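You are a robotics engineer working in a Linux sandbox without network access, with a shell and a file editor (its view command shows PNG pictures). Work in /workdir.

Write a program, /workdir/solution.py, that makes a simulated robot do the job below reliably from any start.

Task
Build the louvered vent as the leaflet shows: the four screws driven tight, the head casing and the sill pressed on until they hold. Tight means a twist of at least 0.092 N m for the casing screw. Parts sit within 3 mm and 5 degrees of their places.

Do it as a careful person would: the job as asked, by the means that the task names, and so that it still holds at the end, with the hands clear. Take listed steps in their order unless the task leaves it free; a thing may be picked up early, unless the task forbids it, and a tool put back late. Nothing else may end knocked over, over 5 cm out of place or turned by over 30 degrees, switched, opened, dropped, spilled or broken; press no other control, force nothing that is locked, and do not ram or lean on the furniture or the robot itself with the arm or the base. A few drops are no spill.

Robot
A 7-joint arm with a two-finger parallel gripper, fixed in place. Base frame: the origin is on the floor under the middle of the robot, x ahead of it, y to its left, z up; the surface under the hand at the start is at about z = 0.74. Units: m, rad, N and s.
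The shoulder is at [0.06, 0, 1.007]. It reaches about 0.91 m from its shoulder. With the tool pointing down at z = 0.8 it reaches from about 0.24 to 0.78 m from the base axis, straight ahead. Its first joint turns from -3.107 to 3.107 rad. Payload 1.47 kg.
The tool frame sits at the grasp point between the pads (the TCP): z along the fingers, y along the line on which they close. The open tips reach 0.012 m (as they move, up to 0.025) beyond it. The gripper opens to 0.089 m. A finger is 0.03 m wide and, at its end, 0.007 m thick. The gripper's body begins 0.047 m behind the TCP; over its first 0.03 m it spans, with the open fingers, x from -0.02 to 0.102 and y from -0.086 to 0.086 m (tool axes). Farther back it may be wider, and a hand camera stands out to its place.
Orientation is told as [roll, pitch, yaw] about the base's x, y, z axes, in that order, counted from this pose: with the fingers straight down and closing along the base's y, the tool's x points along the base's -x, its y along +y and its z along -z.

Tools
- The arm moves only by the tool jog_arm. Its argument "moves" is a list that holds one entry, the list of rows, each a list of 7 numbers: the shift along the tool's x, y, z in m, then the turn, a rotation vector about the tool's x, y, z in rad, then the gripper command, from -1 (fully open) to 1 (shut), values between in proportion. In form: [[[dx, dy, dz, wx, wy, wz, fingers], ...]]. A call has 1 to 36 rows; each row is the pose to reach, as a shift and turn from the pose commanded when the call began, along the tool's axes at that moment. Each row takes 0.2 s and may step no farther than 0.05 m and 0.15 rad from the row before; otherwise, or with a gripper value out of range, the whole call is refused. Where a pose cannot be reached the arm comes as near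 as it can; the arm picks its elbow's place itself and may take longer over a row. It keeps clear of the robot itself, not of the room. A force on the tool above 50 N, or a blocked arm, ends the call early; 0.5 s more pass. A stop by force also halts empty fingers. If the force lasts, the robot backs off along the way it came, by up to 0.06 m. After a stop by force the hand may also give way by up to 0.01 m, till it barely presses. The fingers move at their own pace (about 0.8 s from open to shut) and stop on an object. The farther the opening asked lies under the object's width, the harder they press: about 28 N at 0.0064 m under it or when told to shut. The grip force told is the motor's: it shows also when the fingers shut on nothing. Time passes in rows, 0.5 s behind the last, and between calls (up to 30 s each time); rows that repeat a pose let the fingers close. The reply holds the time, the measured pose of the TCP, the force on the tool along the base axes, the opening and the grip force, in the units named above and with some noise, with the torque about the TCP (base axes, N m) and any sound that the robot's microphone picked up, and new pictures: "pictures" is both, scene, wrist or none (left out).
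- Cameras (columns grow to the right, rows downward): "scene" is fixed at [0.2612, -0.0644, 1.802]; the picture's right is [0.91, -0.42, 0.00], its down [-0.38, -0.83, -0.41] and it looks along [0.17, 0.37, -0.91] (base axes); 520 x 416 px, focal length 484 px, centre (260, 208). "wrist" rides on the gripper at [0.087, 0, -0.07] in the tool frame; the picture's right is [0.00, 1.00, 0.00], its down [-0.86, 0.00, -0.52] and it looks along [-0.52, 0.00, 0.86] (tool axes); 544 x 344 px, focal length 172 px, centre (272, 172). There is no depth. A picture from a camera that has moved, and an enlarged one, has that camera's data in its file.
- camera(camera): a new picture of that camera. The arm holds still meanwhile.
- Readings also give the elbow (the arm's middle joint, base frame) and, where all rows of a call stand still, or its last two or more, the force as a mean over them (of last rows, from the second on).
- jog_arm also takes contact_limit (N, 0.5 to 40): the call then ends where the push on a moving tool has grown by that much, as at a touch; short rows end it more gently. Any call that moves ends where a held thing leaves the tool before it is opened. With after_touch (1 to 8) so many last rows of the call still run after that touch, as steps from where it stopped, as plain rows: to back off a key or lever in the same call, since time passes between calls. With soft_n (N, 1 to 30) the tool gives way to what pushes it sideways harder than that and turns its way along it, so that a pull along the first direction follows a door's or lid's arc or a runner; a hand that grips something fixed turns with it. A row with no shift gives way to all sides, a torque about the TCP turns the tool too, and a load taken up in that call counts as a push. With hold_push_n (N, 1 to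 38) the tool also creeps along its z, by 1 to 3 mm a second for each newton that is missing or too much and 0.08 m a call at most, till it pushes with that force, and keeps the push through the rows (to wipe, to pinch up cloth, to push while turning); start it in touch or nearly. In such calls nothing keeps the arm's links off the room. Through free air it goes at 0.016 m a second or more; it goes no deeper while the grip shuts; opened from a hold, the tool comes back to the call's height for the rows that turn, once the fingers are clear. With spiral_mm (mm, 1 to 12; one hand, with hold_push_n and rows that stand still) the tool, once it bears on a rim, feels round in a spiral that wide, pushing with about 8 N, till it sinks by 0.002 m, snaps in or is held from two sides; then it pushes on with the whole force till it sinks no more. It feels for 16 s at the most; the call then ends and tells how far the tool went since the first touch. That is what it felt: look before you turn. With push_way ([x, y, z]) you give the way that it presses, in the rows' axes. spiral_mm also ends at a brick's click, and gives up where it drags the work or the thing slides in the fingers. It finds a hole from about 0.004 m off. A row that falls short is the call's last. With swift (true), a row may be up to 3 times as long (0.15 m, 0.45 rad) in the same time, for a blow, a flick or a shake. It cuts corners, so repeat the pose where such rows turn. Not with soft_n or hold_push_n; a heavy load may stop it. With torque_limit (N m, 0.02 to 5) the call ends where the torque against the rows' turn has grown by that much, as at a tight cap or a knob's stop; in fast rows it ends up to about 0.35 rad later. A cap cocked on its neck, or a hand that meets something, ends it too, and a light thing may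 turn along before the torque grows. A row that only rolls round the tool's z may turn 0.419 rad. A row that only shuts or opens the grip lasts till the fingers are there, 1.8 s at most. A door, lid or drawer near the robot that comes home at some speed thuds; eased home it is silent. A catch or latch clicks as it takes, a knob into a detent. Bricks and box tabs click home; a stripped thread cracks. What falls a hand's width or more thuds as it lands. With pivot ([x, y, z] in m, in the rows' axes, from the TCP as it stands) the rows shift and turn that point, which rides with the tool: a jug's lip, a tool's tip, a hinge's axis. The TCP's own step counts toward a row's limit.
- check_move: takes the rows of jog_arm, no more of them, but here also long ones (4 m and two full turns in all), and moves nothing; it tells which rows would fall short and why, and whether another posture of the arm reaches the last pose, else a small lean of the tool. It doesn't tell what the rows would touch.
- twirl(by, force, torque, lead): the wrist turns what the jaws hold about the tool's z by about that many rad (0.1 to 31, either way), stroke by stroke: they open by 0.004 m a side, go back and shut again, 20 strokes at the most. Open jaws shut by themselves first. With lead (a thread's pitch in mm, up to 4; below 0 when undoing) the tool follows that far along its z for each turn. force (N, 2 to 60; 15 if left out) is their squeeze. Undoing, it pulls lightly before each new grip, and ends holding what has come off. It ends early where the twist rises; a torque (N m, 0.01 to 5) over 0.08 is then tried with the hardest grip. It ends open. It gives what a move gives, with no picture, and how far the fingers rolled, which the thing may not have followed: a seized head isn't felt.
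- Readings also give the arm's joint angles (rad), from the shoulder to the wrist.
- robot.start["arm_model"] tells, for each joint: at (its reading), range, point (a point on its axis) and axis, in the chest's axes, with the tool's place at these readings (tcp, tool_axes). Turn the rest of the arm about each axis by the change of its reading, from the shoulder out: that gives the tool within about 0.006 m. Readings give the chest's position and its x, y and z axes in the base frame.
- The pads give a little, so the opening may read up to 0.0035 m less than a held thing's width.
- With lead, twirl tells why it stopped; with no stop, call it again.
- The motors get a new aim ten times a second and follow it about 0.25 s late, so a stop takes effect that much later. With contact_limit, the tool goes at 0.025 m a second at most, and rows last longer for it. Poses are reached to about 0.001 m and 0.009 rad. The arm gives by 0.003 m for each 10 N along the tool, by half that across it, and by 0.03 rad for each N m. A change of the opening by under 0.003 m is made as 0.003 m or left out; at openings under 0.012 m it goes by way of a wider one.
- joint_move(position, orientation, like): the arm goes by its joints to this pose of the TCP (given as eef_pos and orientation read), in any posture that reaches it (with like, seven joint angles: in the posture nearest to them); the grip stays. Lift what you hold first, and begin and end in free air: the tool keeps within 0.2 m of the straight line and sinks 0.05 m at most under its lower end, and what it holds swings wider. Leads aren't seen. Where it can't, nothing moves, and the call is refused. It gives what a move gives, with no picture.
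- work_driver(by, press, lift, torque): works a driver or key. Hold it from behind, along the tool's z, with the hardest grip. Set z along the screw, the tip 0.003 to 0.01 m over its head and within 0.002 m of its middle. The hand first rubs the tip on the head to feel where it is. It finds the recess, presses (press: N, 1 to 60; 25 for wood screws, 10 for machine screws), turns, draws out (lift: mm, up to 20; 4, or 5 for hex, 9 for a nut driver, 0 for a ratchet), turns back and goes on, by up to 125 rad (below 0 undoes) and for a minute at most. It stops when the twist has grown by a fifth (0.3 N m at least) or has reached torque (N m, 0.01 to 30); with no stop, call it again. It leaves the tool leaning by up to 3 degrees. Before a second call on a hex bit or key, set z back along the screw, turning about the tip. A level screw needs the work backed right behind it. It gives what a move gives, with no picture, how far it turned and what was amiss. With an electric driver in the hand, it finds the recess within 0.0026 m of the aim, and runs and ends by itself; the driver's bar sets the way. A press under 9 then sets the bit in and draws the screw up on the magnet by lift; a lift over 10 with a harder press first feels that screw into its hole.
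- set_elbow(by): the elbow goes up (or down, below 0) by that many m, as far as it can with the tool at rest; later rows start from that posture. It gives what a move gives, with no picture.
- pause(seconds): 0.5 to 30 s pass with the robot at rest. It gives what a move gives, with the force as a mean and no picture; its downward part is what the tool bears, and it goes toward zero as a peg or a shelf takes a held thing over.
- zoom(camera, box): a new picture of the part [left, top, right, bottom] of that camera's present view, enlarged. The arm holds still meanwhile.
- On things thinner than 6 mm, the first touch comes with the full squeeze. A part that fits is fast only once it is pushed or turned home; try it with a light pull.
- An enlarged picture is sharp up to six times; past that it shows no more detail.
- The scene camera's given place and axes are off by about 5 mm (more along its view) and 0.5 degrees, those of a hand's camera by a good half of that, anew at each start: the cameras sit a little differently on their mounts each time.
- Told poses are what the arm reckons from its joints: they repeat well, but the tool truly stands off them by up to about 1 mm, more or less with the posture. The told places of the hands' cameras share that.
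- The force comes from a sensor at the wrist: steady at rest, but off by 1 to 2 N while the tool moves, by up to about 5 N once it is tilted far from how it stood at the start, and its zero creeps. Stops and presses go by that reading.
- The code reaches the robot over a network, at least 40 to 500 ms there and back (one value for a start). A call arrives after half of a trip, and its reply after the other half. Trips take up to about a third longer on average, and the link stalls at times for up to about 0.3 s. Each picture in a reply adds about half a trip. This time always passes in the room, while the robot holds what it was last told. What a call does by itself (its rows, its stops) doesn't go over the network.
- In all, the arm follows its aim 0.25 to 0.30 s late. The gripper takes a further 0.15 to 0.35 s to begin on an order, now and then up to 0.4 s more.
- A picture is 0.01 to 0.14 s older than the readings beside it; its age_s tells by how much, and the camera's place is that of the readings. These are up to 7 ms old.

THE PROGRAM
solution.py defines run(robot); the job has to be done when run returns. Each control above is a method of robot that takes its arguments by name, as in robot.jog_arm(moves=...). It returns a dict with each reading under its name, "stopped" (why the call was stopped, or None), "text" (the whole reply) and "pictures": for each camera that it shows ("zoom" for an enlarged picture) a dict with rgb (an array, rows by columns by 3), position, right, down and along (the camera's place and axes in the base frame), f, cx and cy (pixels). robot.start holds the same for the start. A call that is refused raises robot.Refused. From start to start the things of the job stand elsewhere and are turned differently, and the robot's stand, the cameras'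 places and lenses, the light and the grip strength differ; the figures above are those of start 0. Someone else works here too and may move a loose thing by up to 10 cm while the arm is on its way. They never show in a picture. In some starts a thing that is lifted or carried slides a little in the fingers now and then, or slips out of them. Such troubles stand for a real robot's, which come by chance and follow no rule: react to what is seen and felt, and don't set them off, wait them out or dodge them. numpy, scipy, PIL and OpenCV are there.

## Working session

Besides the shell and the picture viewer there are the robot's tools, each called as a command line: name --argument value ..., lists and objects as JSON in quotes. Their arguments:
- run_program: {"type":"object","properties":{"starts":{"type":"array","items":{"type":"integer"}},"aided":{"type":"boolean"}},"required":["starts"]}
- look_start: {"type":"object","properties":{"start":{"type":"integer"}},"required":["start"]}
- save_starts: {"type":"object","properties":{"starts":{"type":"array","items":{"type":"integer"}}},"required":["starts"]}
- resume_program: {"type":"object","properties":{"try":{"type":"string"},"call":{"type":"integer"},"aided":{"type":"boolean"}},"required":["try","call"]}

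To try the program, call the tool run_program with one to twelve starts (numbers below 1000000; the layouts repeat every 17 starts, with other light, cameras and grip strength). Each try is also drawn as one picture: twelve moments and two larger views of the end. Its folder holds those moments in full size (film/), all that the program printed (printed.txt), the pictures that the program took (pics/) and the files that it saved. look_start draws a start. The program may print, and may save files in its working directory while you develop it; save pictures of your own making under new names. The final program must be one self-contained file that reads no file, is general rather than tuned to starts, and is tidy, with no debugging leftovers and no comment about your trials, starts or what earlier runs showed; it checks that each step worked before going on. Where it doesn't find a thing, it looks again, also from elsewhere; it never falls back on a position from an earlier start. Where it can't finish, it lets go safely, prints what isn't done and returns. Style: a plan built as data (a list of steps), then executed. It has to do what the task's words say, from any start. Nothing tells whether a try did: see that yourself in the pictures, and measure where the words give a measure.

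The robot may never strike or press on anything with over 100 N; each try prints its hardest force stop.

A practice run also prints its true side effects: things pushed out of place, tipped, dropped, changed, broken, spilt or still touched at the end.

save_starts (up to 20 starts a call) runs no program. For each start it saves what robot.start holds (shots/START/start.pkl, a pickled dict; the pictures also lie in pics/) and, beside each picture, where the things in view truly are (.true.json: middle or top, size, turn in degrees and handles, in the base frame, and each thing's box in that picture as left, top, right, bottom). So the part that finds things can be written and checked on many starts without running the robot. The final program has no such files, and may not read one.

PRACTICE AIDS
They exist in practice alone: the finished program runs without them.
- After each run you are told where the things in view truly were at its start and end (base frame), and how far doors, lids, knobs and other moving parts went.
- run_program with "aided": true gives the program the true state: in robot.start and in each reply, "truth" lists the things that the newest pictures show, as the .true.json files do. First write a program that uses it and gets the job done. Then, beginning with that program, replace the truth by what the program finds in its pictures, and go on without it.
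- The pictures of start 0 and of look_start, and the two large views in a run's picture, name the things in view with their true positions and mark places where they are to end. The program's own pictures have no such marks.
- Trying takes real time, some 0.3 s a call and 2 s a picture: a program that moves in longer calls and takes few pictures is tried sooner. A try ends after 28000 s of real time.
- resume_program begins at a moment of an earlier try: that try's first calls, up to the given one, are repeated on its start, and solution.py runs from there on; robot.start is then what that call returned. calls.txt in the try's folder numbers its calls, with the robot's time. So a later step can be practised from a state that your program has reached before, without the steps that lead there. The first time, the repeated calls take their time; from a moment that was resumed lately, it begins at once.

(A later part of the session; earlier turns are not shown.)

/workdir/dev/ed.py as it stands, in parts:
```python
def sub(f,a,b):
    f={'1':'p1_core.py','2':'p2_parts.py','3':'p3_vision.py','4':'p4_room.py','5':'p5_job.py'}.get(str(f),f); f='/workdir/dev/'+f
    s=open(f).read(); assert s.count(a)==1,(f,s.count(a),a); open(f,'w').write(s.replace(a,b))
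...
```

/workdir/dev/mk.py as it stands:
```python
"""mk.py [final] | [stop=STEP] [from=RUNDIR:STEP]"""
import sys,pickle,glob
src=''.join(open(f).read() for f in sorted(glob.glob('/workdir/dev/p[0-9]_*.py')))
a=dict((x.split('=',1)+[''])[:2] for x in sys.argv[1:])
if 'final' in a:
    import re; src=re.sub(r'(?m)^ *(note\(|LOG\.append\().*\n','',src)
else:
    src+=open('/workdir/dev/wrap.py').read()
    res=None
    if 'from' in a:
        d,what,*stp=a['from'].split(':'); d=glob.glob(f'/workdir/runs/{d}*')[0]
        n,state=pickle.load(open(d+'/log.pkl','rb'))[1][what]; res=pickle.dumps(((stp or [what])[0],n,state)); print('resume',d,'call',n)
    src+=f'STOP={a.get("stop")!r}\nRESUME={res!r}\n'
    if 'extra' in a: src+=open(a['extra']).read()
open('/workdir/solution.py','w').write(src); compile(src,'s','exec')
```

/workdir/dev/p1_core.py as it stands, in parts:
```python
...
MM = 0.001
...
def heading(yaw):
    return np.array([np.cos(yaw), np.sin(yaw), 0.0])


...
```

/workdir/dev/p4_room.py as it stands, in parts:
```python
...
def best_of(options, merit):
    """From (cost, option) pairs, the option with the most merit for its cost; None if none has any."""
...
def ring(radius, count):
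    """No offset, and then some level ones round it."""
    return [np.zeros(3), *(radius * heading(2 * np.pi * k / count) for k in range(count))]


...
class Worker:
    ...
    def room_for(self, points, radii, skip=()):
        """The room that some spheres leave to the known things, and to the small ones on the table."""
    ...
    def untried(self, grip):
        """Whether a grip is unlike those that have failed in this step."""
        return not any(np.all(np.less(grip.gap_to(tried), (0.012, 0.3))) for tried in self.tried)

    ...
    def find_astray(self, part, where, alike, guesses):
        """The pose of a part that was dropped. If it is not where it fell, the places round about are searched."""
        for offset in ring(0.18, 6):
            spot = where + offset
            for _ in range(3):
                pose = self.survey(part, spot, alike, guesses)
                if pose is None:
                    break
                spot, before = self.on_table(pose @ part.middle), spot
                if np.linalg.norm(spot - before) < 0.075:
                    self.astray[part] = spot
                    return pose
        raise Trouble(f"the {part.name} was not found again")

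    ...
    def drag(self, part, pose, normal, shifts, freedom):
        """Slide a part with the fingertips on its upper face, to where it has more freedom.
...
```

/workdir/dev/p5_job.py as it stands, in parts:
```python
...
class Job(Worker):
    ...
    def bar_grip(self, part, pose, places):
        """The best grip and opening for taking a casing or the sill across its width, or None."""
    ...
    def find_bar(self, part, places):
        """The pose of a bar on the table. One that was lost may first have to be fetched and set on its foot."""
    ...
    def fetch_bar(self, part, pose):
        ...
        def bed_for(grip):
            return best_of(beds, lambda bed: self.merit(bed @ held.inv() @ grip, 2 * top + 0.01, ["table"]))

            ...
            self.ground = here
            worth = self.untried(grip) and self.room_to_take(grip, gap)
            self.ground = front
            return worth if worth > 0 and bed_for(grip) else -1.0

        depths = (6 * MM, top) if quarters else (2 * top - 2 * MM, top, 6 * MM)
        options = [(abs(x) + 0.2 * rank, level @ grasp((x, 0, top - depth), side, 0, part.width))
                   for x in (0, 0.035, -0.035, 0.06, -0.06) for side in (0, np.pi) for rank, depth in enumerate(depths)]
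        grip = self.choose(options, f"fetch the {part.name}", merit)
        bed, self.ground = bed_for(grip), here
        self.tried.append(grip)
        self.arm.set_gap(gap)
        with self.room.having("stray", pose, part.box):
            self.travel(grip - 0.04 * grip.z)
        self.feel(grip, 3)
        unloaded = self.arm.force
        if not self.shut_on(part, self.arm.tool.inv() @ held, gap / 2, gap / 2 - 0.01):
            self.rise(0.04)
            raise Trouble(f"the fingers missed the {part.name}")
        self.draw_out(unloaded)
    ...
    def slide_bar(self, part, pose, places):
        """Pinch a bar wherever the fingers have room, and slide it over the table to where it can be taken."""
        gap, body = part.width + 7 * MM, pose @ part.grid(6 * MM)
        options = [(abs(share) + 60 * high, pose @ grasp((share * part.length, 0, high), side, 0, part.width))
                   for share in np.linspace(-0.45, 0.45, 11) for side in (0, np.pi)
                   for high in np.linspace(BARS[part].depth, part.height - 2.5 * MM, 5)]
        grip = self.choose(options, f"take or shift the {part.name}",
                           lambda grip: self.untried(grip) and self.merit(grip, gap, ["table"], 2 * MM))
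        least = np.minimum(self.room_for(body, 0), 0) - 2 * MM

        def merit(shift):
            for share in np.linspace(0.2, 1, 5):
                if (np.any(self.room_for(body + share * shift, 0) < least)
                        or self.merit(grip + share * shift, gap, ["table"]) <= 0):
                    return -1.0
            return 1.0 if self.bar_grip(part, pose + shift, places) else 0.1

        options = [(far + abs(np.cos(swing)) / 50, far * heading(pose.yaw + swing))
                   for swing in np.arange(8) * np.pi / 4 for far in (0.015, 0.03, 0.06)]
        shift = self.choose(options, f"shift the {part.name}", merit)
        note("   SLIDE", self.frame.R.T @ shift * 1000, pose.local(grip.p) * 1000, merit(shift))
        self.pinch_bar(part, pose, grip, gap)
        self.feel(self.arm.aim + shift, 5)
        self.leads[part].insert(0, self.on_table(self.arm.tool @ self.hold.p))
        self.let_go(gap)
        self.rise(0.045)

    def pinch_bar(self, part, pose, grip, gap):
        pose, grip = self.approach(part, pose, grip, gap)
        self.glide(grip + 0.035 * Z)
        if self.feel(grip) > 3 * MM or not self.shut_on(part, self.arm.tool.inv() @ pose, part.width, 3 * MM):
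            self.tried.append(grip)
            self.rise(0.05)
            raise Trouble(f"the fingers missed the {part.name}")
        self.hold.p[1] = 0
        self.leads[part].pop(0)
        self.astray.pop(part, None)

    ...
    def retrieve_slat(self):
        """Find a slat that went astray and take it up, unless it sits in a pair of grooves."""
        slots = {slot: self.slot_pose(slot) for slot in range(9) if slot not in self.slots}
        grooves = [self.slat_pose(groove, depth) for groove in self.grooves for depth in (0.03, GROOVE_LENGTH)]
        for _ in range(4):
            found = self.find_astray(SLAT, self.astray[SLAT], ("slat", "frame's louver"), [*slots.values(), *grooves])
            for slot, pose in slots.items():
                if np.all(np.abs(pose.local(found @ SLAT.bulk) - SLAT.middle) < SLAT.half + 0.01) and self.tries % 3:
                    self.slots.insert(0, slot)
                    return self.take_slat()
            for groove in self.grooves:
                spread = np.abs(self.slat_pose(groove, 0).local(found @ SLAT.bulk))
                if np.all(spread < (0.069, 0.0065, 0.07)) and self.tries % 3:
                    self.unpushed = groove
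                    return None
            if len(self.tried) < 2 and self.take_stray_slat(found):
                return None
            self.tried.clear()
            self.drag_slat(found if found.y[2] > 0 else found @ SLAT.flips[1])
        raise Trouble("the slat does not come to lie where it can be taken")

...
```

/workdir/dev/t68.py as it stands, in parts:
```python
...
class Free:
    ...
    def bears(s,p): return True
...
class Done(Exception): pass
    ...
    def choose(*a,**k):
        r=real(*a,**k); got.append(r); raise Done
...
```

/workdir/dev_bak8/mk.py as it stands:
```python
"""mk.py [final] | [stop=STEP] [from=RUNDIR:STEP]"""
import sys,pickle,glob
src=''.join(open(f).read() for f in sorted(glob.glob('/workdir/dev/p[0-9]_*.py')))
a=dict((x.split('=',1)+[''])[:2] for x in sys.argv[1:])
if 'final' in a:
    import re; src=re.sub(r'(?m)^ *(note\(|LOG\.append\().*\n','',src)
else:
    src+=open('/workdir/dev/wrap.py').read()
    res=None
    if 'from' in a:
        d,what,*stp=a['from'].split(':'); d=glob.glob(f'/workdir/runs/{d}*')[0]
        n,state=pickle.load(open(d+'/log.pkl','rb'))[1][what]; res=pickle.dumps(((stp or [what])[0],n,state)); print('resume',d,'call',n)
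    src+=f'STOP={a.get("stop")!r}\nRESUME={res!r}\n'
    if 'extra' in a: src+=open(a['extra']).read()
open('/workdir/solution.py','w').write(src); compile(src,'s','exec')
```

```bash
cd /workdir/dev && cat lg.py && cat t67.py && cat p2_parts.py && grep -n "far side casing" -A60 /workdir/runs/098_start113/log.txt | cut -c1-220 | head -120
```

```text
import sys,glob,json,pickle,time; sys.path.insert(0,'/workdir/dev')
from u import *
for f in sorted(glob.glob('/workdir/dev/p[0-9]_*.py')): exec(open(f).read())
np.set_printoptions(precision=1,suppress=True,linewidth=200)
PARTS={v.name:v for v in list(globals().values()) if isinstance(v,Part)}
class Run:
    def __init__(s,name):
        s.d=sorted(glob.glob(f'/workdir/runs/{name}*'),key=len)[0]; s.log,s.saved=pickle.load(open(s.d+'/log.pkl','rb'))
        fs=sorted([f for f in glob.glob(s.d+'/pics/*.png') if not f.split('/')[-1].startswith('000')],key=lambda f:int(f.split('/')[-1].split('_')[0]))
        vs=[e for e in s.log if e['kind']=='view']; s.file=dict(zip([e['n'] for e in vs],fs[len(fs)-len(vs):])); s.views={e['n']:e for e in vs}
    def view(s,n):
        e=s.views[n]; f=s.file[n]; P=json.load(open(f[:-3]+'json')); P['rgb']=np.array(Image.open(f).convert('RGB'))
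        return View(P,Pose(*e['told']).inv()@Pose(*e['cam']),e['table'],e['hand'])
    def of(s,kind,**k): return [e for e in s.log if e['kind']==kind and all(e.get(a)==b for a,b in k.items())]
    def truth(s,n,name): return [t for t in s.views[n]['truth'] or [] if name in t['name']]
    def pic(s,n):
        v=s.view(n); im=v.rgb.copy()
        for e in s.log:
            if e['n']!=n: continue
            if e['kind']=='fit':
                draw(v,PARTS[e['part']],Pose(*e['out']),im); cv2.putText(im,'%.2f'%e['share'],(4,34),0,0.5,(255,255,0),1)
            if e['kind']=='hole' and e['pixel'] is not None: cv2.drawMarker(im,tuple(np.int32(e['pixel']+0.5)),(255,0,255),0,7)
            if e['kind']=='search':
                for a,p in e['found']:
                    q=np.int32(v.project(Pose(*p)@(e['faces'][0][1]*MM*Z))); cv2.circle(im,tuple(q),9,(255,0,255),1); cv2.putText(im,'%.2f'%a,tuple(q+8),0,0.4,(255,255,0),1)
        cv2.putText(im,f"{n} {s.views[n]['step']}",(4,16),0,0.5,(255,255,0),1)
        return im
def draw(v,part,pose,im=None,col=(255,0,255)):
    im=v.rgb.copy() if im is None else im
    for m,p,n in v._outline(part,pose):
        for q in v.project(pose@p): cv2.circle(im,(int(round(q[0])),int(round(q[1]))),0,col,-1)
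    return im
if __name__=='__main__' and len(sys.argv)>2:
    import os
    ims=[]
    for a in sys.argv[2:]:
        if '_' in a: r=Run(a)
        elif '-' in a: lo,hi=map(int,a.split('-')); ims+=[r.pic(n) for n in r.views if lo<=n<=hi]
        else: ims.append(r.pic(int(a)))
    sheet(ims,'/workdir/pics/a.png',int(sys.argv[1]),float(os.environ.get('S',1)))
def unflat(o):
    if isinstance(o,list): return [unflat(v) for v in o]
    if isinstance(o,tuple):
        if o[0]=='#part': return globals()[o[1]]
        if o[0]=='#robot': return None
        if o[0]=='#dd': return defaultdict(list,{unflat(k):unflat(v) for k,v in o[1]})
        if o[0]=='#dict': return {unflat(k):unflat(v) for k,v in o[1]}
        if o[0]=='#tuple': return tuple(unflat(v) for v in o[1])
        x=object.__new__(globals()[o[1]]); x.__dict__.update({k:unflat(v) for k,v in o[2].items()}); return x
    return o
def state(run,step):
    j=unflat(Run(run).saved[step][1]); j.eye.arm=j.arm; return j
def why(j,pose,gap,skip=()):
    q=j.arm.model.posture(pose)
    if q is None: return 'unreachable'
    pts,rad=j._spheres(pose,q,gap); names=[n for n in j.room.things if not n.startswith(tuple(skip))]
    c={n:j.room.clearance(pts,rad,[m for m in j.room.things if not n.startswith(m)]) for n in names}
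    n=min(c,key=c.get); return f'ease {j.arm.model.ease(q):.2f} {n} {c[n]*1000:.0f} q {q}'
__name__='x'; exec(open('/workdir/dev/lg.py').read())
note=print
r=Run('092_start118'); j=state('092_start118','stand screw 3'); j.tried=[]
n=360
e=[e for e in r.of('fit') if e['n']==n]; pose=Pose(*max(e,key=lambda e:e['share'])['out'])
j.note_ground(r.view(n+1),pose.p,SCREW,pose)
print('yaw',np.degrees(pose.yaw-j.frame.yaw),'clear',j.room.clearance(pose@SCREW.bulk,0,["table","litter"]))
print('head',j.head_merit(pose),j.head_merit(pose,.015),why(j,j.screw_grip(pose),0.015,['table']),'any',j.any_screw_grip(pose))
rows=[]; import collections; c=collections.Counter()
for cost,(start,shift,moved) in j.sweeps(pose):
    w=j.room_to_lie(pose+shift)
    if w<=0: c['lie']+=1; continue
    for share in np.linspace(0,1,7):
        if w>0: w=min(w,j.merit(start+share*shift,MM,["table"],6*MM))
    if w>0: rows.append((cost,w,j.frame.local(start.p)*1000,j.frame.R.T@shift*1000,any(moved),j.any_screw_grip(pose+np.array(moved)) is not None if any(moved) else None))
    else: c['merit']+=1
for x in sorted(rows,key=lambda x:x[0])[:20]: print('%.2f %.2f'%x[:2],*x[2:])
print(len(rows),c)
class Done(Exception): pass
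def stop(*a): raise Done
j.arm.set_gap=stop
try: j.sweep_screw(pose)
except Done: print('  start',j.frame.local(j.tried[0].p)*1000)


# ---------------------------------------------------------------- the parts

# Each material's tone as it differs from the table's: log(red / green), log(blue / green) and
# log(green); then how far the hue and the brightness may stray.
MATERIALS = {
    "table": ((0.0, 0.0, -0.2), 0.055, 1.0),
    "pine": ((0.24, -0.13, 0.45), 0.07, 0.35),
    "cream": ((0.17, -0.02, 0.45), 0.06, 0.4),
    "dark": ((0.39, -0.13, -0.55), 0.11, 0.9),
    "slat": ((0.52, -0.2, -0.1), 0.11, 0.7),
    "steel": ((0.14, 0.1, -0.2), 0.07, 2.0),
    "orange": ((0.85, -0.55, -0.2), 0.33, 1.0),
    "blue": ((-0.35, 0.65, -0.5), 0.3, 1.0),
}


def rectangle(x0, x1, y0, y1):
    return np.array([(x0, y0), (x1, y0), (x1, y1), (x0, y1)]) * MM


def circle(radius, x=0, y=0):
    angles = np.linspace(0, 2 * np.pi, 16, endpoint=False)
    return (np.c_[np.cos(angles), np.sin(angles)] * radius + (x, y)) * MM


def upright(outline, *heights):
    """The corners of an outline in x and y, set at some heights (mm)."""
    return np.array([(x, y, z * MM) for x, y in outline for z in heights])


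def lengthwise(section, *places):
    """The corners of a section in y and z, set at some places along x (mm)."""
    return np.array([(x * MM, y, z) for y, z in section for x in places])


def rounded_box(half, radius, bottom, top):
    """The corners of a square bar with rounded edges (mm)."""
    angles = np.linspace(0, np.pi / 2, 4)
    rings = []
    for angle in angles:
        quarter = (np.c_[np.cos(angles), np.sin(angles)] * np.cos(angle) * radius + half - radius) * MM
        inset = radius * (1 - np.sin(angle))
        rings += [upright(quarter * signs, bottom + inset, top - inset)
                  for signs in ((1, 1), (-1, 1), (-1, -1), (1, -1))]
    return np.vstack(rings)


class Part:
    """A part in its own axes: x along it, z up, the origin under its middle.

    pieces: (material, corners) of convex pieces, whose outlines are fitted to pictures.
    holes: (material, rim) of holes in it.
    faces: (material, height, outlines, margin) of top faces, by which it is searched for.
    """

    def __init__(self, name, size, pieces, faces=(), holes=()):
        self.name, self.pieces, self.faces, self.holes = name, pieces, faces, holes
        self.length, self.width, self.height = np.array(size) * MM
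        self.corners = np.vstack([corners for _, corners in pieces])
        low, high = self.corners.min(0), self.corners.max(0)
        low[2] = min(low[2], 0)
        self.middle, self.half = (low + high) / 2, (high - low) / 2
        self.flips = [Pose(self.middle, turn(np.pi * axis)) @ Pose(-self.middle) for axis in (0 * Z, Z, X, Y)]
        self.box = np.c_[low, high].ravel() / MM
        self.bulk = self.grid(0.025)

    def restings(self, pose, table):
        """The poses in which the part may rest along the line on which it lies: on the table, or propped up."""
        middle = pose @ self.middle
        for quarter, about in product(range(4), (0, np.pi)):
            if middle[2] < table + 0.022:
                level = Pose.flat(*middle[:2], table + self.half[2 - quarter % 2], pose.yaw)
            else:
                level = Pose(middle - 0.01 * Z, axes_from(Z - pose.x * pose.x[2], pose.x))
            yield level @ Pose(R=turn(Z * about) @ turn(X * quarter * np.pi / 2)) @ Pose(-self.middle)

    def grid(self, spacing):
        """Points that fill the part's box."""
        ticks = [np.linspace(-half, half, 2 + int(2 * half / spacing)) for half in self.half]
        return self.middle + np.stack(np.meshgrid(*ticks), -1).reshape(-1, 3)


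FRAME_HEIGHT = 50 * MM
SCREW_HOLES = np.array([(u, v, 50) for v in (74, -74) for u in (-105, 105)]) * MM
HOLE_SHADE = 0.7 * MM
PEGS = [(u, side * v) for u, v in ((-156, 30), (-50, 74), (50, 74), (156, 45)) for side in (1, -1)]
FRAME_BOXES = [*((u - 3, u + 3, v - 3, v + 3, 50, 58) for u, v in PEGS),
               *((-165, 165, v - 9, v + 9, 0, 50) for v in (-73, 73)),
               *((u - 9, u + 9, -82, 82, 0, 50) for u in (-156, 156)),
               *((-157, 157, v - 9, v + 9, 0, 16) for v in (-90, 90)),
               *((u - 8, u + 8, -74, 74, 0, 16) for u in (-173, 173))]
GROOVE_MOUTHS = (23.65 + 28 * (np.arange(9) - 4)) * MM
GROOVE_LENGTH = 62.8 * MM
RACK_SLOTS = 28 * (np.arange(9) - 4) * MM
RACK_BOXES = [(-80, 80, -135, 135, 0, 4), (-80, -67.5, -135, 135, 0, 25), (67.5, 80, -135, 135, 0, 25),
              *((-80, 80, max(y - 10, -135), min(y + 10, 135), 0, 25) for y in range(-126, 127, 28))]
RACK_HEIGHT = 25 * MM
SLAT_FOOT = 5 * MM
PEG_HEIGHT = 8 * MM
END_PEGS = 156 * MM
KEYSTONE = np.array([(-11, -20.5), (11, -20.5), (16.5, 20.5), (-16.5, 20.5)]) * MM
SCREW_HEAD = Pose((0, 0, 4.5 * MM), turn(Y * 5.5 * DEG))
SCREW_TIP = SCREW_HEAD @ Pose((26.2 * MM, 0, 0))
SCREW_STANDS = 15 * MM
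DRIVER_FOOT = 7 * MM
STAND_HEIGHT = 70 * MM
CROSS = [rectangle(-6, 6, -1.2, 1.2), rectangle(-1.2, 1.2, -6, 6)]
HAND_DRIVER_FACES = [("not blue", 197, CROSS, 4)]
BIT_SIDE = np.array([(0, 0.5), (7.1, 3), (15, 3)]) * MM

FRAME = Part("frame", (330, 164, 50), [("pine", upright(rectangle(-165, 165, -82, 82), 50))], [
    ("pine", 50, [rectangle(-165, 165, -82, -64), rectangle(-165, 165, 64, 82),
                  rectangle(-165, -147, -82, 82), rectangle(147, 165, -82, 82)], 14)])
SLAT = Part("slat", (131, 7, 58), [
    ("slat", np.r_[lengthwise(rectangle(-3.5, 3.5, 7, 51), -65.5, 65.5),
                   lengthwise(rectangle(-3.5, 3.5, 3, 55), -63.5, 63.5),
                   lengthwise(rectangle(-1.2, 1.2, 0, 58), -62.2, 62.2)])])
SLOTTED = np.r_[SLAT.corners[SLAT.corners[:, 2] > 0.02] + SLAT_FOOT * Z, upright(rectangle(-65.5, 65.5, -3.5, 3.5), 25)]
RACK = Part("rack", (131, 231, 63), [("slat", SLOTTED + y * Y) for y in RACK_SLOTS],
            [("slat", 45, [rectangle(-68, 68, y - 6, y + 6) for y in RACK_SLOTS / MM], 16)])
CASING = Part("side casing", (287, 32, 13),
              [("cream", upright(rectangle(-143.5, 143.5, -16, 16), 0, 13))],
              [("cream", 11, [rectangle(-143.5, 143.5, -16, 16)], 8)],
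              [("cream", upright(circle(2.7, x), 13)) for x in (-105, 105)])
SILL = Part("sill", (196, 23, 27),
            [("dark", np.r_[upright(rectangle(-98, 98, -11.5, 11.5), 0, 22.5),
                            upright(rectangle(-98, 98, -7, 7), 27)])],
            [("dark", 18, [rectangle(-98, 98, -12, 12)], 12)])
HEAD = Part("head casing", (196, 41, 30),
            [("cream", np.r_[upright(rectangle(-80, 80, -19.75, 19.75), 0),
                             upright(rectangle(-98, 98, -19.75, 19.75), 16)]),
             ("cream", upright(rectangle(-98, 98, 14.75, 19.75), 16, 26)),
             ("dark", upright(KEYSTONE, 16, 30))],
            [("cream", 16, [rectangle(-98, -17, -20, 20), rectangle(17, 98, -20, 20)], 8),
             ("dark", 27, [KEYSTONE], 6)])
SCREW = Part("screw", (28.5, 9, 9),
             [("not table", SCREW_HEAD @ np.r_[lengthwise(circle(2.5), -2.9), lengthwise(circle(3.8), -1.3, 2.3)]),
              ("not table", SCREW_HEAD @ np.r_[lengthwise(circle(1.8), 2, 24.5), lengthwise(circle(1), 26.2)])],
             [(material, 3.5, [rectangle(-2.3, 2.3, -4.2, 4.2), rectangle(0, 26, -2, 2)], 4)
              for material in ("thin steel", "not table")])
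STANDING_HEAD = Part("screw head", (9, 9, 15), [("not cream", upright(circle(4.4), 10.5, 13.5))])
DRIVER = Part("driver", (42, 42, 220), [("orange", rounded_box(21, 6.5, 112.7, 220))],
              [("not orange", 227, CROSS, 6), ("orange", 227, [rectangle(-18, 18, -18, 18)], 14)])
DRIVER_BOX = (-22, 22, -22, 22, 60, 221)
115:[211] == far side casing t 434.8
116-[213]    search cream [('0.82', -38, -143), ('0.76', -28, -222)]
117-[215]    search cream [('0.82', -38, -143), ('0.72', -30, -220), ('0.70', -72, -143)]
118-[216]    fit side casing share 0.88 at [ -39.7 -143.5    0. ] d [1.6 0.2 0. ] [0. 0. 0.]
119-[216]    fit side casing share 0.88 at [ -39.7 -143.5    0. ] d [-1.6 -0.2  0. ] [0. 0. 0.]
120-[220]    UNWIND [-0.1 -0.   0.7  2.6  0.   0.6  1.3] [-0.1 -0.   0.7  2.6  0.   0.6  1.3] took 1.6999999999999886
121-[222]    fit side casing share 1.00 at [ -39.9 -142.3    0. ] d [-0.2  1.2  0. ] [ 0.  0. -0.]
122-[224]    feel short 0.3 tcp [ -24.  -142.    25.3] q [-0.1  0.2  0.6  2.6 -0.2  0.4  1.5]
123-[225]    shut side casing True 31.8 tool z [   0.    0. -100.]
124-[227]     jog_arm {} stop: stopped in row 5: the held thing left the tool; the commanded pose is now the measured one [] F [-0.4, 0.1, -0.3] M [-0.03, -0.06, -0.04] gap 0.0 z 0.863
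125-[227]    FOLLOW stopped in row 5: the held thing left the tool; the commanded pose is now the measured one q [ -7.  18.  66. 218. -15.  83. 147.] want [ 58.  54.   0. 164.   0.  96. 136.] off (np.float64(0.1276366450
126:[228] PRINT far side casing: the side casing slipped out of the fingers
127-[232]    search cream [('0.58', -32, -178), ('0.47', -68, -180), ('0.47', -29, -227)]
128-[233]    fit side casing share 0.39 at [ -33.8 -180.6    0. ] d [2.4 2.2 0. ] [ 0.   0.  -1.1]
129-[233]    fit side casing share 0.39 at [ -33.8 -180.6    0. ] d [-2.4 -2.2  0. ] [ 0.   0.  -1.1]
130-[234]    fit side casing share 0.09 at [ -74.1 -182.     0. ] d [6.5 1.3 0. ] [ 0.   0.  -1.1]
131-[234]    fit side casing share 0.09 at [ -74.1 -182.     0. ] d [-6.5 -1.3  0. ] [ 0.   0.  -1.1]
132-[235]    fit side casing share 0.41 at [ -27.1 -229.3    0. ] d [-2.4  2.2  0. ] [ 0.   0.  -0.8]
133-[235]    fit side casing share 0.41 at [ -27.1 -229.3    0. ] d [ 2.4 -2.2  0. ] [ 0.   0.  -0.8]
134-[245]    search cream [('0.74', -32, -178)]
135-[245]    FITS ['0.44 -1.0', '0.94 1.0', '0.94 1.0', '0.94 1.0', '0.64 -0.9', '0.50 0.0', '0.45 -1.0', '0.45 -1.0', '0.50 0.0', '0.64 -0.9']
136-[245]    SURVEY side casing 1.1726110424628782 0.9359045904424917 [ -33.  -179.7    7.1] [[-1.   0.  -0. ]
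137- [-0.  -1.   0.1]
138- [ 0.   0.1  1. ]]
139-[248]    UNWIND [ 1.5 -1.2 -1.6  2.2 -0.2  1.3 -1.7] [-0.4  0.2 -0.   2.2  0.7  1.6 -2.6] took 3.0
140-[257]    search cream [('0.75', -29, -226)]
141-[257]    FITS ['0.48 -1.0', '0.92 1.0', '0.87 1.0', '0.87 1.0', '0.10 0.1', '0.27 -0.0', '0.43 -1.0', '0.43 -1.0', '0.27 -0.0', '0.10 0.1']
142-[257]    SURVEY side casing 1.3710092280753445 0.9221688346286738 [ -29.3 -226.9    8.1] [[-1.  -0.   0. ]
143- [ 0.  -1.   0.1]
144- [-0.   0.1  1. ]]
145-[257]    SLIDE [ -0.2 -15.    0. ] [-103.3   -0.    25. ] 1.0
146-[260]    fit side casing share 0.33 at [ -29.4 -226.8    0. ] d [ 0.1 -0.4  0. ] [0. 0. 0.]
147-[262]    feel short 0.6 tcp [  73.8 -227.8   25.6] q [ 0.6  0.  -0.3  2.7  0.   0.4  1. ]
148-[263]    shut side casing True 31.8 tool z [   0.    0. -100.]
149-[264]     jog_arm {'contact_limit': 5} stop: stopped in row 1: touch [] F [0.0, 0.9, 0.1] M [-0.12, -0.09, -0.04] gap 0.0318 z 0.7643
150-[264]    feel short 14.0 tcp [  73.6 -229.5   26.1] q [ 0.5  0.  -0.3  2.7  0.   0.4  1. ]
151-[268]    search cream [('0.78', -30, -228), ('0.78', -32, -179), ('0.67', -64, -228)]
152-[269]    fit side casing share 0.88 at [ -29.5 -228.9    0. ] d [-0.1  1.   0. ] [ 0.   0.  -0.7]
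153-[269]    fit side casing share 0.88 at [ -29.5 -228.9    0. ] d [ 0.1 -1.   0. ] [ 0.   0.  -0.7]
154-[273]    fit side casing share 1.00 at [ -29.5 -227.6    0. ] d [0.  1.3 0. ] [0. 0. 0.]
155-[275]    feel short 0.5 tcp [  -4.6 -228.2   25.5] q [ 0.5 -0.1 -0.1  2.9 -0.   0.4  1.2]
156-[276]    shut side casing True 31.8 tool z [  -0.   -0. -100.]
157-[277]     jog_arm {} stop: stopped in row 2: the held thing left the tool; the commanded pose is now the measured one [] F [0.2, 0.1, -0.2] M [-0.01, 0.03, -0.04] gap 0.0 z 0.8226
158-[277]    FOLLOW stopped in row 2: the held thing left the tool; the commanded pose is now the measured one q [ 52. -30.  -9. 282.  -4.  62. 127.] want [ 44. -31.   0. 282.   0.  63. 124.] off (np.float64(0.0006195892
159:[278] PRINT far side casing: the side casing slipped out of the fingers
160-[283]    UNWIND [ 0.3  0.2 -0.9  2.2  0.7  1.7 -2.8] [-0.5  0.1 -0.   2.3  0.6  1.6 -2.7] took 1.900000000000091
161-[290]    UNWIND [ 0.9  0.2  0.6  2.3 -0.7  1.7  2.7] [ 1.5  0.1  0.1  2.3 -0.6  1.6  2.7] took 1.6000000000000227
162-[294]    UNWIND [ 1.3 -1.  -0.4  2.4 -0.5  1.5  0.5] [ 0.5 -0.9  0.   2.4  0.   1.3 -0. ] took 1.8999999999999773
163-[296]    search cream [('0.65', -25, -219)]
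164-[296]    FITS ['0.54 0.9', '0.74 1.0', '0.89 1.0', '0.89 1.0', '0.27 0.2', '0.26 -0.1', '0.44 -1.0', '0.44 -1.0', '0.26 -0.1', '0.27 0.2']
165-[296]    SURVEY side casing 1.33314815772049 0.8925244222830369 [ -26.  -215.8    8.5] [[-1.  -0.  -0. ]
166- [ 0.  -1.  -0.3]
167- [-0.  -0.3  1. ]]
168:[298] PRINT far side casing: no way to fetch the side casing
169-[302]    UNWIND [ 0.5  0.3 -1.   2.2  0.7  1.7 -2.8] [-0.5  0.1 -0.   2.2  0.6  1.6 -2.7] took 2.0
170-[312]    search cream [('0.64', -24, -218)]
171-[312]    FITS ['0.52 0.9', '0.71 1.0', '0.88 1.0', '0.88 1.0', '0.21 0.2', '0.27 -0.1', '0.35 -1.0', '0.35 -1.0', '0.27 -0.1', '0.21 0.2']
172-[312]    SURVEY side casing 1.33713630441967 0.8786589072923586 [ -25.9 -216.     8.3] [[-1.  -0.  -0. ]
173- [ 0.  -1.  -0.2]
174- [-0.  -0.2  1. ]]
175:[314] PRINT far side casing: no way to fetch the side casing
176-[318]    UNWIND [ 1.3 -1.  -1.6  2.3 -0.1  1.4 -1.9] [-0.4  0.2 -0.   2.2  0.6  1.6 -2.7] took 2.8999999999999773
177-[328]    search cream [('0.64', -24, -218)]
178-[328]    FITS ['0.55 -0.9', '0.76 1.0', '0.90 1.0', '0.90 1.0', '0.23 -0.1', '0.24 0.2', '0.40 -1.0', '0.40 -1.0', '0.24 0.2', '0.23 -0.1']
179-[328]    SURVEY side casing 1.3369353039459007 0.8964202820571203 [ -26.1 -215.7    8.3] [[ 1.   0.  -0. ]
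180- [-0.   1.  -0.2]
181- [ 0.   0.2  1. ]]
182:[330] PRINT far side casing: no way to fetch the side casing
183-[334]    UNWIND [ 1.3 -1.  -1.6  2.3 -0.1  1.4 -1.9] [-0.5  0.2 -0.   2.2  0.6  1.6 -2.7] took 2.8999999999999773
184-[344]    search cream [('0.65', -24, -218)]
185-[344]    FITS ['0.47 -1.0', '0.78 1.0', '0.78 1.0', '0.78 1.0', '0.31 -0.0', '0.30 0.0', '0.43 -1.0', '0.43 -1.0', '0.30 0.0', '0.31 -0.0']
186-[344]    SURVEY side casing 1.3371466577524118 0.7839081030006184 [ -25.5 -216.6   10.3] [[-1.  -0.  -0. ]
187- [ 0.  -1.  -0.1]
188- [-0.  -0.1  1. ]]
189:[344] PRINT far side casing: no way to take or shift the side casing
190-[348]    UNWIND [ 1.3 -1.1 -1.6  2.3 -0.1  1.4 -1.9] [-0.4  0.2 -0.   2.2  0.6  1.6 -2.7] took 2.900000000000091
191-[357]    search cream [('0.65', -28, -219)]
192-[357]    FITS ['0.55 0.9', '0.77 1.0', '0.77 1.0', '0.77 1.0', '0.22 0.2', '0.27 -0.1', '0.43 -1.0', '0.43 -1.0', '0.27 -0.1', '0.22 0.2']
193-[357]    SURVEY side casing 1.3353608426715933 0.7710655485660243 [ -25.6 -216.6   10.5] [[-1.  -0.  -0. ]
194- [ 0.  -1.  -0.2]
195- [-0.  -0.2  1. ]]
196:[359] PRINT far side casing: no way to fetch the side casing
197-[363]    UNWIND [ 1.3 -1.  -1.6  2.3 -0.1  1.4 -1.9] [-0.4  0.2 -0.   2.2  0.6  1.6 -2.7] took 2.8999999999999773
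198-[372]    search cream [('0.65', -28, -219)]
199-[372]    FITS ['0.52 -0.9', '0.77 1.0', '0.77 1.0', '0.77 1.0', '0.30 0.2', '0.22 -0.1', '0.42 -1.0', '0.42 -1.0', '0.22 -0.1', '0.30 0.2']
200-[372]    SURVEY side casing 1.3376771810751176 0.7673966712867184 [ -25.6 -216.7   10.3] [[-1.  -0.  -0. ]
201- [ 0.  -1.  -0.1]
202- [-0.  -0.1  1. ]]
203:[372] PRINT far side casing: no way to take or shift the side casing
204:[374] PRINT Not done: far side casing, check the far side casing, near side casing, check the near side casing, 
```

```bash
cd /workdir/dev && grep -n "def sample" -A8 p3_vision.py && cat ed.py && cat > e_.py <<'EOF'
from ed import *
sub(5,'''        grip = self.choose(options, f"fetch the {part.name}", merit)
        bed, self.ground = bed_for(grip), here
        self.tried.append(grip)
''','''        grip = best_of(options, merit)
        bed, self.ground = grip and bed_for(grip), here
        if grip is None:
            return self.drag_bar(part, pose)
        self.tried.append(grip)
''')
sub(5,'''        grip = self.choose(options, f"take or shift the {part.name}",
                           lambda grip: self.untried(grip) and self.merit(grip, gap, ["table"], 2 * MM))
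        least = np.minimum(self.room_for(body, 0), 0) - 2 * MM

        def merit(shift):
            for share in np.linspace(0.2, 1, 5):
                if (np.any(self.room_for(body + share * shift, 0) < least)
                        or self.merit(grip + share * shift, gap, ["table"]) <= 0):
                    return -1.0
            return 1.0 if self.bar_grip(part, pose + shift, places) else 0.1
''','''        grip = best_of(options, lambda grip: self.untried(grip) and self.merit(grip, gap, ["table"], 2 * MM))
        if grip is None:
            return self.drag_bar(part, pose)
        least = np.minimum(self.room_for(body, 0), 0) - 2 * MM

        def merit(shift):
            for share in np.linspace(0.2, 1, 5):
                if (np.any(self.room_for(body + share * shift, 0) < least)
                        or self.merit(grip + share * shift, gap, ["table"]) <= 0):
                    return -1.0
            return self.stays_up(part, pose + shift) * (1.0 if self.bar_grip(part, pose + shift, places) else 0.1)
''')
sub(5,'''    def pinch_bar(self, part, pose, grip, gap):
''','''    def stays_up(self, part, pose):
        """Whether the table bears a bar well round its middle."""
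        return self.ground.bears(pose @ (part.middle + np.array(ring(1, 4)) * (0.03, 0.012, 0)))

    def drag_bar(self, part, pose):
        """Slide a bar that leaves the fingers no room anywhere to where it lies more freely."""
        middle, normal = pose @ part.middle, max(*pose.R.T[1:], *-pose.R.T[1:], key=lambda axis: axis[2])
        top = middle + normal * np.max((pose @ part.corners - middle) @ normal)
        sides = middle + np.outer((-1, 1), (part.width / 2 + 8 * MM) * heading(pose.yaw + np.pi / 2))

        def freedom(shift):
            room = [min(self.room_for(sides + shift + share * part.length * pose.x, 0, ["table"])) / (6 * MM)
                    for share in np.linspace(-0.45, 0.45, 7)]
            return self.stays_up(part, pose + shift) * np.clip(room, 0.1, 1).mean()

        shifts = [(0, top, sign * far * heading(pose.yaw + swing)) for sign in (1, -1)
                  for far, swing in ((0.015, np.pi / 2), (0.025, np.pi / 2), (0.06, 0))]
        self.drag(part, pose, normal, shifts, freedom)

    def pinch_bar(self, part, pose, grip, gap):
''')
sub(5,'''        for _ in range(3):
            pose = self.find_bar(part, places)
            choice''','''        for _ in range(4):
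            pose = self.find_bar(part, places)
            choice''')
EOF
python3 e_.py && python3 mk.py "from=098_start113:@298:far side casing" "stop=stand screw 1"
```

```text
78:    def sample(image, pixels, border=cv2.BORDER_CONSTANT):
79-        return cv2.remap(image, pixels.astype(np.float32), None, cv2.INTER_LINEAR, borderMode=border)
80-
81-    def flatten(self, image, middle, span, step):
82-        """An image as seen from straight above, on the level of a point, and the points of its cells."""
83-        ticks = np.arange(-int(span / step), int(span / step) + 1) * step
84-        points = middle + ticks[None, :, None] * X + ticks[:, None, None] * Y
85-        blur = 0.4 * step / max(self.pixel_size(middle), 1e-6)
86-        if 0.5 < blur < 10:
def sub(f,a,b):
    f={'1':'p1_core.py','2':'p2_parts.py','3':'p3_vision.py','4':'p4_room.py','5':'p5_job.py'}.get(str(f),f); f='/workdir/dev/'+f
    s=open(f).read(); assert s.count(a)==1,(f,s.count(a),a); open(f,'w').write(s.replace(a,b))
def between(f,a,b,new):
    f={'1':'p1_core.py','2':'p2_parts.py','3':'p3_vision.py','4':'p4_room.py','5':'p5_job.py'}.get(str(f),f); f='/workdir/dev/'+f
    s=open(f).read(); assert s.count(a)==1,(f,s.count(a),a); i=s.index(a); k=s.index(b,i+1) if b else len(s); open(f,'w').write(s[:i]+new+s[k:])
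resume /workdir/runs/098_start113 call 298
```

resume_program --try "098_start113" --call 298

```text
start 113: the program ran to its end; ended at 770 s after 79 calls; force stops 0; side effects: none; picture: runs/099_start113/film.png
truly, at the start (base frame, m): louver slat middle [0.161, 0.373, 0.774], turned 45.0 degrees; louver slat middle [0.181, 0.393, 0.774], turned 45.0 degrees; louver slat middle [0.201, 0.413, 0.774], turned 45.0 degrees; louver slat middle [0.221, 0.433, 0.774], turned 45.0 degrees; louver slat middle [0.241, 0.452, 0.774], turned 45.0 degrees; louver slat middle [0.26, 0.472, 0.774], turned 45.0 degrees; louver slat middle [0.28, 0.492, 0.774], turned 45.0 degrees; louver slat middle [0.3, 0.512, 0.774], turned 45.0 degrees; louver slat middle [0.32, 0.532, 0.774], turned 45.0 degrees; side casing middle [0.321, 0.152, 0.746], turned -50.0 degrees; side casing middle [0.369, 0.213, 0.746], turned -45.0 degrees; head casing middle [0.598, 0.023, 0.755], turned -43.0 degrees; dark sill middle [0.669, -0.022, 0.753], turned -31.0 degrees; casing screw middle [0.809, -0.027, 0.743], turned 123.0 degrees
truly, at the end (base frame, m): louver slat middle [0.419, 0.366, 0.767], turned 135.0 degrees; louver slat middle [0.577, 0.207, 0.767], turned 135.0 degrees; louver slat middle [0.557, 0.227, 0.767], turned -45.0 degrees; louver slat middle [0.537, 0.246, 0.767], turned -45.0 degrees; louver slat middle [0.517, 0.266, 0.767], turned -45.0 degrees; louver slat middle [0.498, 0.287, 0.767], turned -45.0 degrees; louver slat middle [0.477, 0.306, 0.767], turned -45.0 degrees; louver slat middle [0.458, 0.326, 0.767], turned -45.0 degrees; louver slat middle [0.438, 0.346, 0.767], turned -45.0 degrees; side casing middle [0.55,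 0.339, 0.796], turned 135.0 degrees; side casing middle [0.446, 0.234, 0.796], turned -45.0 degrees; head casing middle [0.598, 0.023, 0.755], turned -43.0 degrees; dark sill middle [0.669, -0.022, 0.753], turned -31.0 degrees; casing screw middle [0.526, 0.089, 0.743], turned 165.0 degrees; casing screw middle [0.809, -0.027, 0.743], turned 123.0 degrees; casing screw middle [0.635, 0.151, 0.743], turned -102.0 degrees
truly, parts that move: way bar (green end pushed in: it drives in; red: o slides from -5 (shut) to 5 (open) mm: 5 at the start, 5 to 5 on the way, 5 at the end
[314] far side casing: the side casing is no longer seen where it was
[377] exit
```

```bash
cd /workdir/dev && grep -v "^ \|UNWIND" /workdir/runs/099_start113/log.txt | cut -c1-200 | head -70
```

```text
[298] == far side casing t None
[300]    search cream [('0.63', -24, -218), ('0.63', -34, -178), ('0.55', 10, -218)]
[301]    fit side casing share 0.82 at [ -25.5 -217.1    0. ] d [ 1.5 -0.9  0. ] [ 0.   0.  -0.5]
[301]    fit side casing share 0.82 at [ -25.5 -217.1    0. ] d [-1.5  0.9  0. ] [ 0.   0.  -0.5]
[302]    DRAG [ -0.1 -15.    0. ] 0.39472354144457966
[305]     jog_arm {'contact_limit': 2} stop: stopped in row 13: touch [] F [0.7, 0.4, 0.3] M [-0.02, 0.04, -0.04] gap 0.0 z 0.7768
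[305]    feel short 5.6 tcp [ -25.3 -216.    38.6] q [ 0.2 -0.1  0.4  2.8  0.1  0.4  1.2]
[306]     jog_arm {'hold_push_n': 4} stop:  [] F [1.3, 1.4, 5.1] M [0.09, 0.04, -0.06] gap 0.0 z 0.7768
[309]    search cream [('0.79', -26, -224), ('0.75', -32, -179), ('0.67', -60, -224)]
[310]    fit side casing share 0.99 at [ -25.6 -224.4    0. ] d [0.  0.8 0. ] [ 0.   0.  -0.6]
[310]    fit side casing share 0.99 at [ -25.6 -224.4    0. ] d [-0.  -0.8  0. ] [ 0.   0.  -0.6]
[311]    SLIDE [ -0.2 -15.    0. ] [129.1  -0.   25. ] 1.0
[314]    fit side casing share 0.29 at [ -25.6 -223.6    0. ] d [0.  0.8 0. ] [ 0.  0. -0.]
[314] PRINT far side casing: the side casing is no longer seen where it was
[317]    search cream [('0.78', -26, -224), ('0.75', -32, -179), ('0.66', -60, -224)]
[318]    fit side casing share 0.99 at [ -25.4 -224.4    0. ] d [-0.2  0.8  0. ] [ 0.   0.  -0.6]
[318]    fit side casing share 0.99 at [ -25.4 -224.4    0. ] d [ 0.2 -0.8  0. ] [ 0.   0.  -0.6]
[319]    SLIDE [ -0.2 -15.    0. ] [129.2   0.   25. ] 1.0
[325]    fit side casing share 0.94 at [ -25.3 -224.1    0. ] d [0.1 0.2 0. ] [ 0.   0.  -0.1]
[327]    feel short 0.5 tcp [ 103.8 -225.7   25.5] q [ 0.2  0.1 -0.   2.7 -0.   0.4 -2.2]
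[328]    shut side casing True 31.8 tool z [   0.   -0. -100.]
[329]     jog_arm {'contact_limit': 5} stop: stopped in row 1: touch [] F [-0.1, -0.2, 0.1] M [-0.07, -0.06, -0.04] gap 0.0318 z 0.7642
[329]    feel short 2.3 tcp [ 104.1 -238.5   26. ] q [ 0.1  0.  -0.   2.7 -0.   0.4 -2.2]
[333]    search cream [('0.79', -25, -236), ('0.77', -31, -179), ('0.68', -59, -236)]
[334]    fit side casing share 0.89 at [ -25.1 -236.5    0. ] d [0.1 0.5 0. ] [ 0.   0.  -0.8]
[334]    fit side casing share 0.89 at [ -25.1 -236.5    0. ] d [-0.1 -0.5  0. ] [ 0.   0.  -0.8]
[341]    fit side casing share 1.00 at [ -25.4 -235.6    0. ] d [-0.2  0.8  0. ] [0. 0. 0.]
[343]    feel short -0.7 tcp [ -10.2 -236.3   24.3] q [ 0.4 -0.1  0.   2.9  0.   0.4  1.2]
[344]    shut side casing True 31.8 tool z [   0.    0. -100.]
[349]     jog_arm {'contact_limit': 4} stop: stopped in row 13: touch [] F [0.1, 0.0, -0.7] M [0.02, 0.02, -0.04] gap 0.0318 z 0.8137
[349]    feel short 3.2 tcp [-14.2  74.3  75.5] q [ 0.5  0.6  0.1  1.7 -0.1  0.9 -1.7]
[351] == check the far side casing t 728.7
[354]    hole [-104.8   74.2   63. ]
[357]    hole [105.1  74.   63. ]
[357] == near side casing t 738.6
[359]    search cream [('0.78', -32, -180), ('0.66', 4, -178), ('0.65', -66, -180)]
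[360]    fit side casing share 1.00 at [ -32.8 -179.1    0. ] d [ 0.9 -0.8  0. ] [ 0.   0.  -1.3]
[360]    fit side casing share 1.00 at [ -32.8 -179.1    0. ] d [-0.9  0.8  0. ] [ 0.   0.  -1.3]
[364]    fit side casing share 1.00 at [ -32.9 -178.6    0. ] d [-0.   0.4  0. ] [0. 0. 0.]
[366]    feel short 0.1 tcp [ -18.1 -178.2   25.1] q [ 0.3  0.   0.2  2.7 -0.   0.4  1.3]
[367]    shut side casing True 31.8 tool z [   0.   -0. -100.]
[371]     jog_arm {'contact_limit': 4} stop: stopped in row 13: touch [] F [-0.3, 0.7, -0.6] M [0.02, 0.05, -0.03] gap 0.0318 z 0.8141
[371]    feel short 2.8 tcp [ 14.8 -73.8  75.9] q [ 0.3  0.2  0.2  2.3 -0.1  0.7  1.4]
[373] == check the near side casing t 763.2
[375]    hole [-104.8  -74.2   63. ]
[377]    hole [105.2 -73.9  63. ]
[377] == stand screw 1 t 769.8
[377] PRINT exit
```

```bash
cd /workdir/dev && cat x111.py; cat mk.py | head -40; cat > x113.py <<'EOF'
_find_at = Job.find_at
_cnt = [0]
def _fa(self, part, spot):
    _cnt[0] += 1
    return None if _cnt[0] <= 1 else _find_at(self, part, spot)
Job.find_at = _fa
EOF
python3 mk.py "from=098_start113:@298:far side casing" "stop=near side casing" extra=x113.py
```

```text
_co=carry_out
def carry_out(job,step):
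    if not STATE.get('fixed'):
        STATE['fixed']=1; job.arm._read(STATE['robot'].start); job.arm.aim,job.arm.readings=job.arm.tool,1; job.arm.fingers=1-2*job.arm.gap/job.arm.OPEN
        job.room.drop(f"slat {job.slots.pop(0)}"); job.astray[SLAT]=job.frame@(0.06,0,0)
    return _co(job,step)
"""mk.py [final] | [stop=STEP] [from=RUNDIR:STEP]"""
import sys,pickle,glob
src=''.join(open(f).read() for f in sorted(glob.glob('/workdir/dev/p[0-9]_*.py')))
a=dict((x.split('=',1)+[''])[:2] for x in sys.argv[1:])
if 'final' in a:
    import re; src=re.sub(r'(?m)^ *(note\(|LOG\.append\().*\n','',src)
else:
    src+=open('/workdir/dev/wrap.py').read()
    res=None
    if 'from' in a:
        d,what,*stp=a['from'].split(':'); d=glob.glob(f'/workdir/runs/{d}*')[0]
        n,state=pickle.load(open(d+'/log.pkl','rb'))[1][what]; res=pickle.dumps(((stp or [what])[0],n,state)); print('resume',d,'call',n)
    src+=f'STOP={a.get("stop")!r}\nRESUME={res!r}\n'
    if 'extra' in a: src+=open(a['extra']).read()
open('/workdir/solution.py','w').write(src); compile(src,'s','exec')
resume /workdir/runs/098_start113 call 298
```

resume_program --try "098_start113" --call 298

```text
start 113: the program ran to its end; ended at 777 s after 67 calls; force stops 0; side effects: none; picture: runs/100_start113/film.png
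truly, at the start (base frame, m): louver slat middle [0.161, 0.373, 0.774], turned 45.0 degrees; louver slat middle [0.181, 0.393, 0.774], turned 45.0 degrees; louver slat middle [0.201, 0.413, 0.774], turned 45.0 degrees; louver slat middle [0.221, 0.433, 0.774], turned 45.0 degrees; louver slat middle [0.241, 0.452, 0.774], turned 45.0 degrees; louver slat middle [0.26, 0.472, 0.774], turned 45.0 degrees; louver slat middle [0.28, 0.492, 0.774], turned 45.0 degrees; louver slat middle [0.3, 0.512, 0.774], turned 45.0 degrees; louver slat middle [0.32, 0.532, 0.774], turned 45.0 degrees; side casing middle [0.321, 0.152, 0.746], turned -50.0 degrees; side casing middle [0.369, 0.213, 0.746], turned -45.0 degrees; head casing middle [0.598, 0.023, 0.755], turned -43.0 degrees; dark sill middle [0.669, -0.022, 0.753], turned -31.0 degrees; casing screw middle [0.809, -0.027, 0.743], turned 123.0 degrees
truly, at the end (base frame, m): louver slat middle [0.419, 0.366, 0.767], turned 135.0 degrees; louver slat middle [0.577, 0.207, 0.767], turned 135.0 degrees; louver slat middle [0.557, 0.227, 0.767], turned -45.0 degrees; louver slat middle [0.537, 0.246, 0.767], turned -45.0 degrees; louver slat middle [0.517, 0.266, 0.767], turned -45.0 degrees; louver slat middle [0.498, 0.287, 0.767], turned -45.0 degrees; louver slat middle [0.477, 0.306, 0.767], turned -45.0 degrees; louver slat middle [0.458, 0.326, 0.767], turned -45.0 degrees; louver slat middle [0.438, 0.346, 0.767], turned -45.0 degrees; side casing middle [0.55, 0.339, 0.796], turned 135.0 degrees; side casing middle [0.348, 0.183, 0.746], turned -43.0 degrees; head casing middle [0.598, 0.023, 0.755], turned -43.0 degrees; dark sill middle [0.669, -0.022, 0.753], turned -31.0 degrees; casing screw middle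 [0.809, -0.027, 0.743], turned 123.0 degrees; casing screw middle [0.635, 0.151, 0.743], turned -102.0 degrees; casing screw middle [0.719, -0.115, 0.743], turned -155.0 degrees
[323] far side casing: the side casing is no longer seen where it was
[365] exit
```

```bash
cd /workdir/dev && grep -v "^ \|UNWIND" /workdir/runs/100_start113/log.txt | cut -c1-200 | head -70
```

```text
[298] == far side casing t None
[310]    search cream [('0.63', -24, -218)]
[310]    FITS ['0.53 0.9', '0.78 1.0', '0.78 1.0', '0.78 1.0', '0.23 -0.1', '0.22 0.2', '0.43 -1.0', '0.43 -1.0', '0.22 0.2', '0.23 -0.1']
[310]    SURVEY side casing 1.3337254362641957 0.7842451902271139 [ -25.6 -216.6   10.2] [[-1.  -0.  -0. ]
[310]    DRAG [ -0.1 -15.    0. ] 0.4003572333373727
[313]     jog_arm {'contact_limit': 2} stop: stopped in row 13: touch [] F [0.1, 0.0, 0.6] M [0.02, 0.0, -0.05] gap 0.0 z 0.7766
[313]    feel short 5.4 tcp [ -25.5 -215.4   38.4] q [ 0.6 -0.1 -0.   2.8 -0.   0.4  1.3]
[314]     jog_arm {'hold_push_n': 4} stop:  [] F [1.5, 1.2, 4.7] M [0.03, 0.04, -0.06] gap 0.0 z 0.7768
[318]    search cream [('0.80', -28, -224), ('0.75', -34, -180), ('0.68', 6, -224)]
[319]    fit side casing share 0.96 at [ -25.5 -224.6    0. ] d [-2.3  0.2  0. ] [ 0.   0.  -0.4]
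[319]    fit side casing share 0.96 at [ -25.5 -224.6    0. ] d [ 2.3 -0.2  0. ] [ 0.   0.  -0.4]
[320]    SLIDE [ -0.1 -15.    0. ] [129.2  -0.   25. ] 1.0
[323]    fit side casing share 0.29 at [ -25.6 -223.7    0. ] d [-0.1  0.9  0. ] [ 0.   0.  -0.1]
[323] PRINT far side casing: the side casing is no longer seen where it was
[326]    search cream [('0.83', -28, -224), ('0.76', -32, -178), ('0.70', 6, -224)]
[327]    fit side casing share 0.98 at [ -25.4 -224.3    0. ] d [-2.4 -0.1  0. ] [ 0.   0.  -0.4]
[327]    fit side casing share 0.98 at [ -25.4 -224.3    0. ] d [2.4 0.1 0. ] [ 0.   0.  -0.4]
[328]    SLIDE [ -0.1 -15.    0. ] [129.1  -0.   25. ] 1.0
[334]    fit side casing share 1.00 at [ -25.5 -224.3    0. ] d [-0.2  0.   0. ] [ 0.   0.  -0.1]
[336]    feel short 0.6 tcp [ 103.3 -225.4   25.6] q [ 0.2  0.1 -0.   2.7  0.   0.4 -2.2]
[337]    shut side casing True 31.8 tool z [  -0.    0. -100.]
[338]     jog_arm {'contact_limit': 5} stop: stopped in row 1: touch [] F [0.0, -0.1, 0.5] M [-0.07, -0.03, -0.04] gap 0.0318 z 0.7642
[338]    feel short 9.7 tcp [ 103.4 -230.8   26. ] q [ 0.1  0.1 -0.   2.7  0.   0.4 -2.2]
[342]    search cream [('0.80', -25, -231), ('0.75', -34, -180), ('0.68', -59, -230)]
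[343]    fit side casing share 0.88 at [ -25.3 -230.6    0. ] d [-0.   0.1  0. ] [0.  0.  0.2]
[343]    fit side casing share 0.88 at [ -25.3 -230.6    0. ] d [ 0.  -0.1  0. ] [0.  0.  0.2]
[350]    fit side casing share 1.00 at [ -25.4 -229.9    0. ] d [-0.1  0.7  0. ] [0. 0. 0.]
[352]     jog_arm {'contact_limit': 4} stop: stopped in row 1: touch [] F [0.2, 0.1, 0.2] M [-0.03, 0.03, -0.04] gap 0.0388 z 0.7637
[352]    feel short 0.5 tcp [ -10.4 -229.4   25.5] q [ 0.4 -0.1  0.   2.9  0.   0.4  1.2]
[353]    shut side casing True 31.8 tool z [  -0.   -0. -100.]
[358]    feel short 2.0 tcp [-14.2  73.8  75.5] q [ 0.5  0.6  0.1  1.7 -0.1  0.9 -1.7]
[360] == check the far side casing t 768.6
[363]    hole [-105.5   73.7   63. ]
[365]    hole [104.9  73.8  63. ]
[365] == near side casing t 777.1
[365] PRINT exit
```

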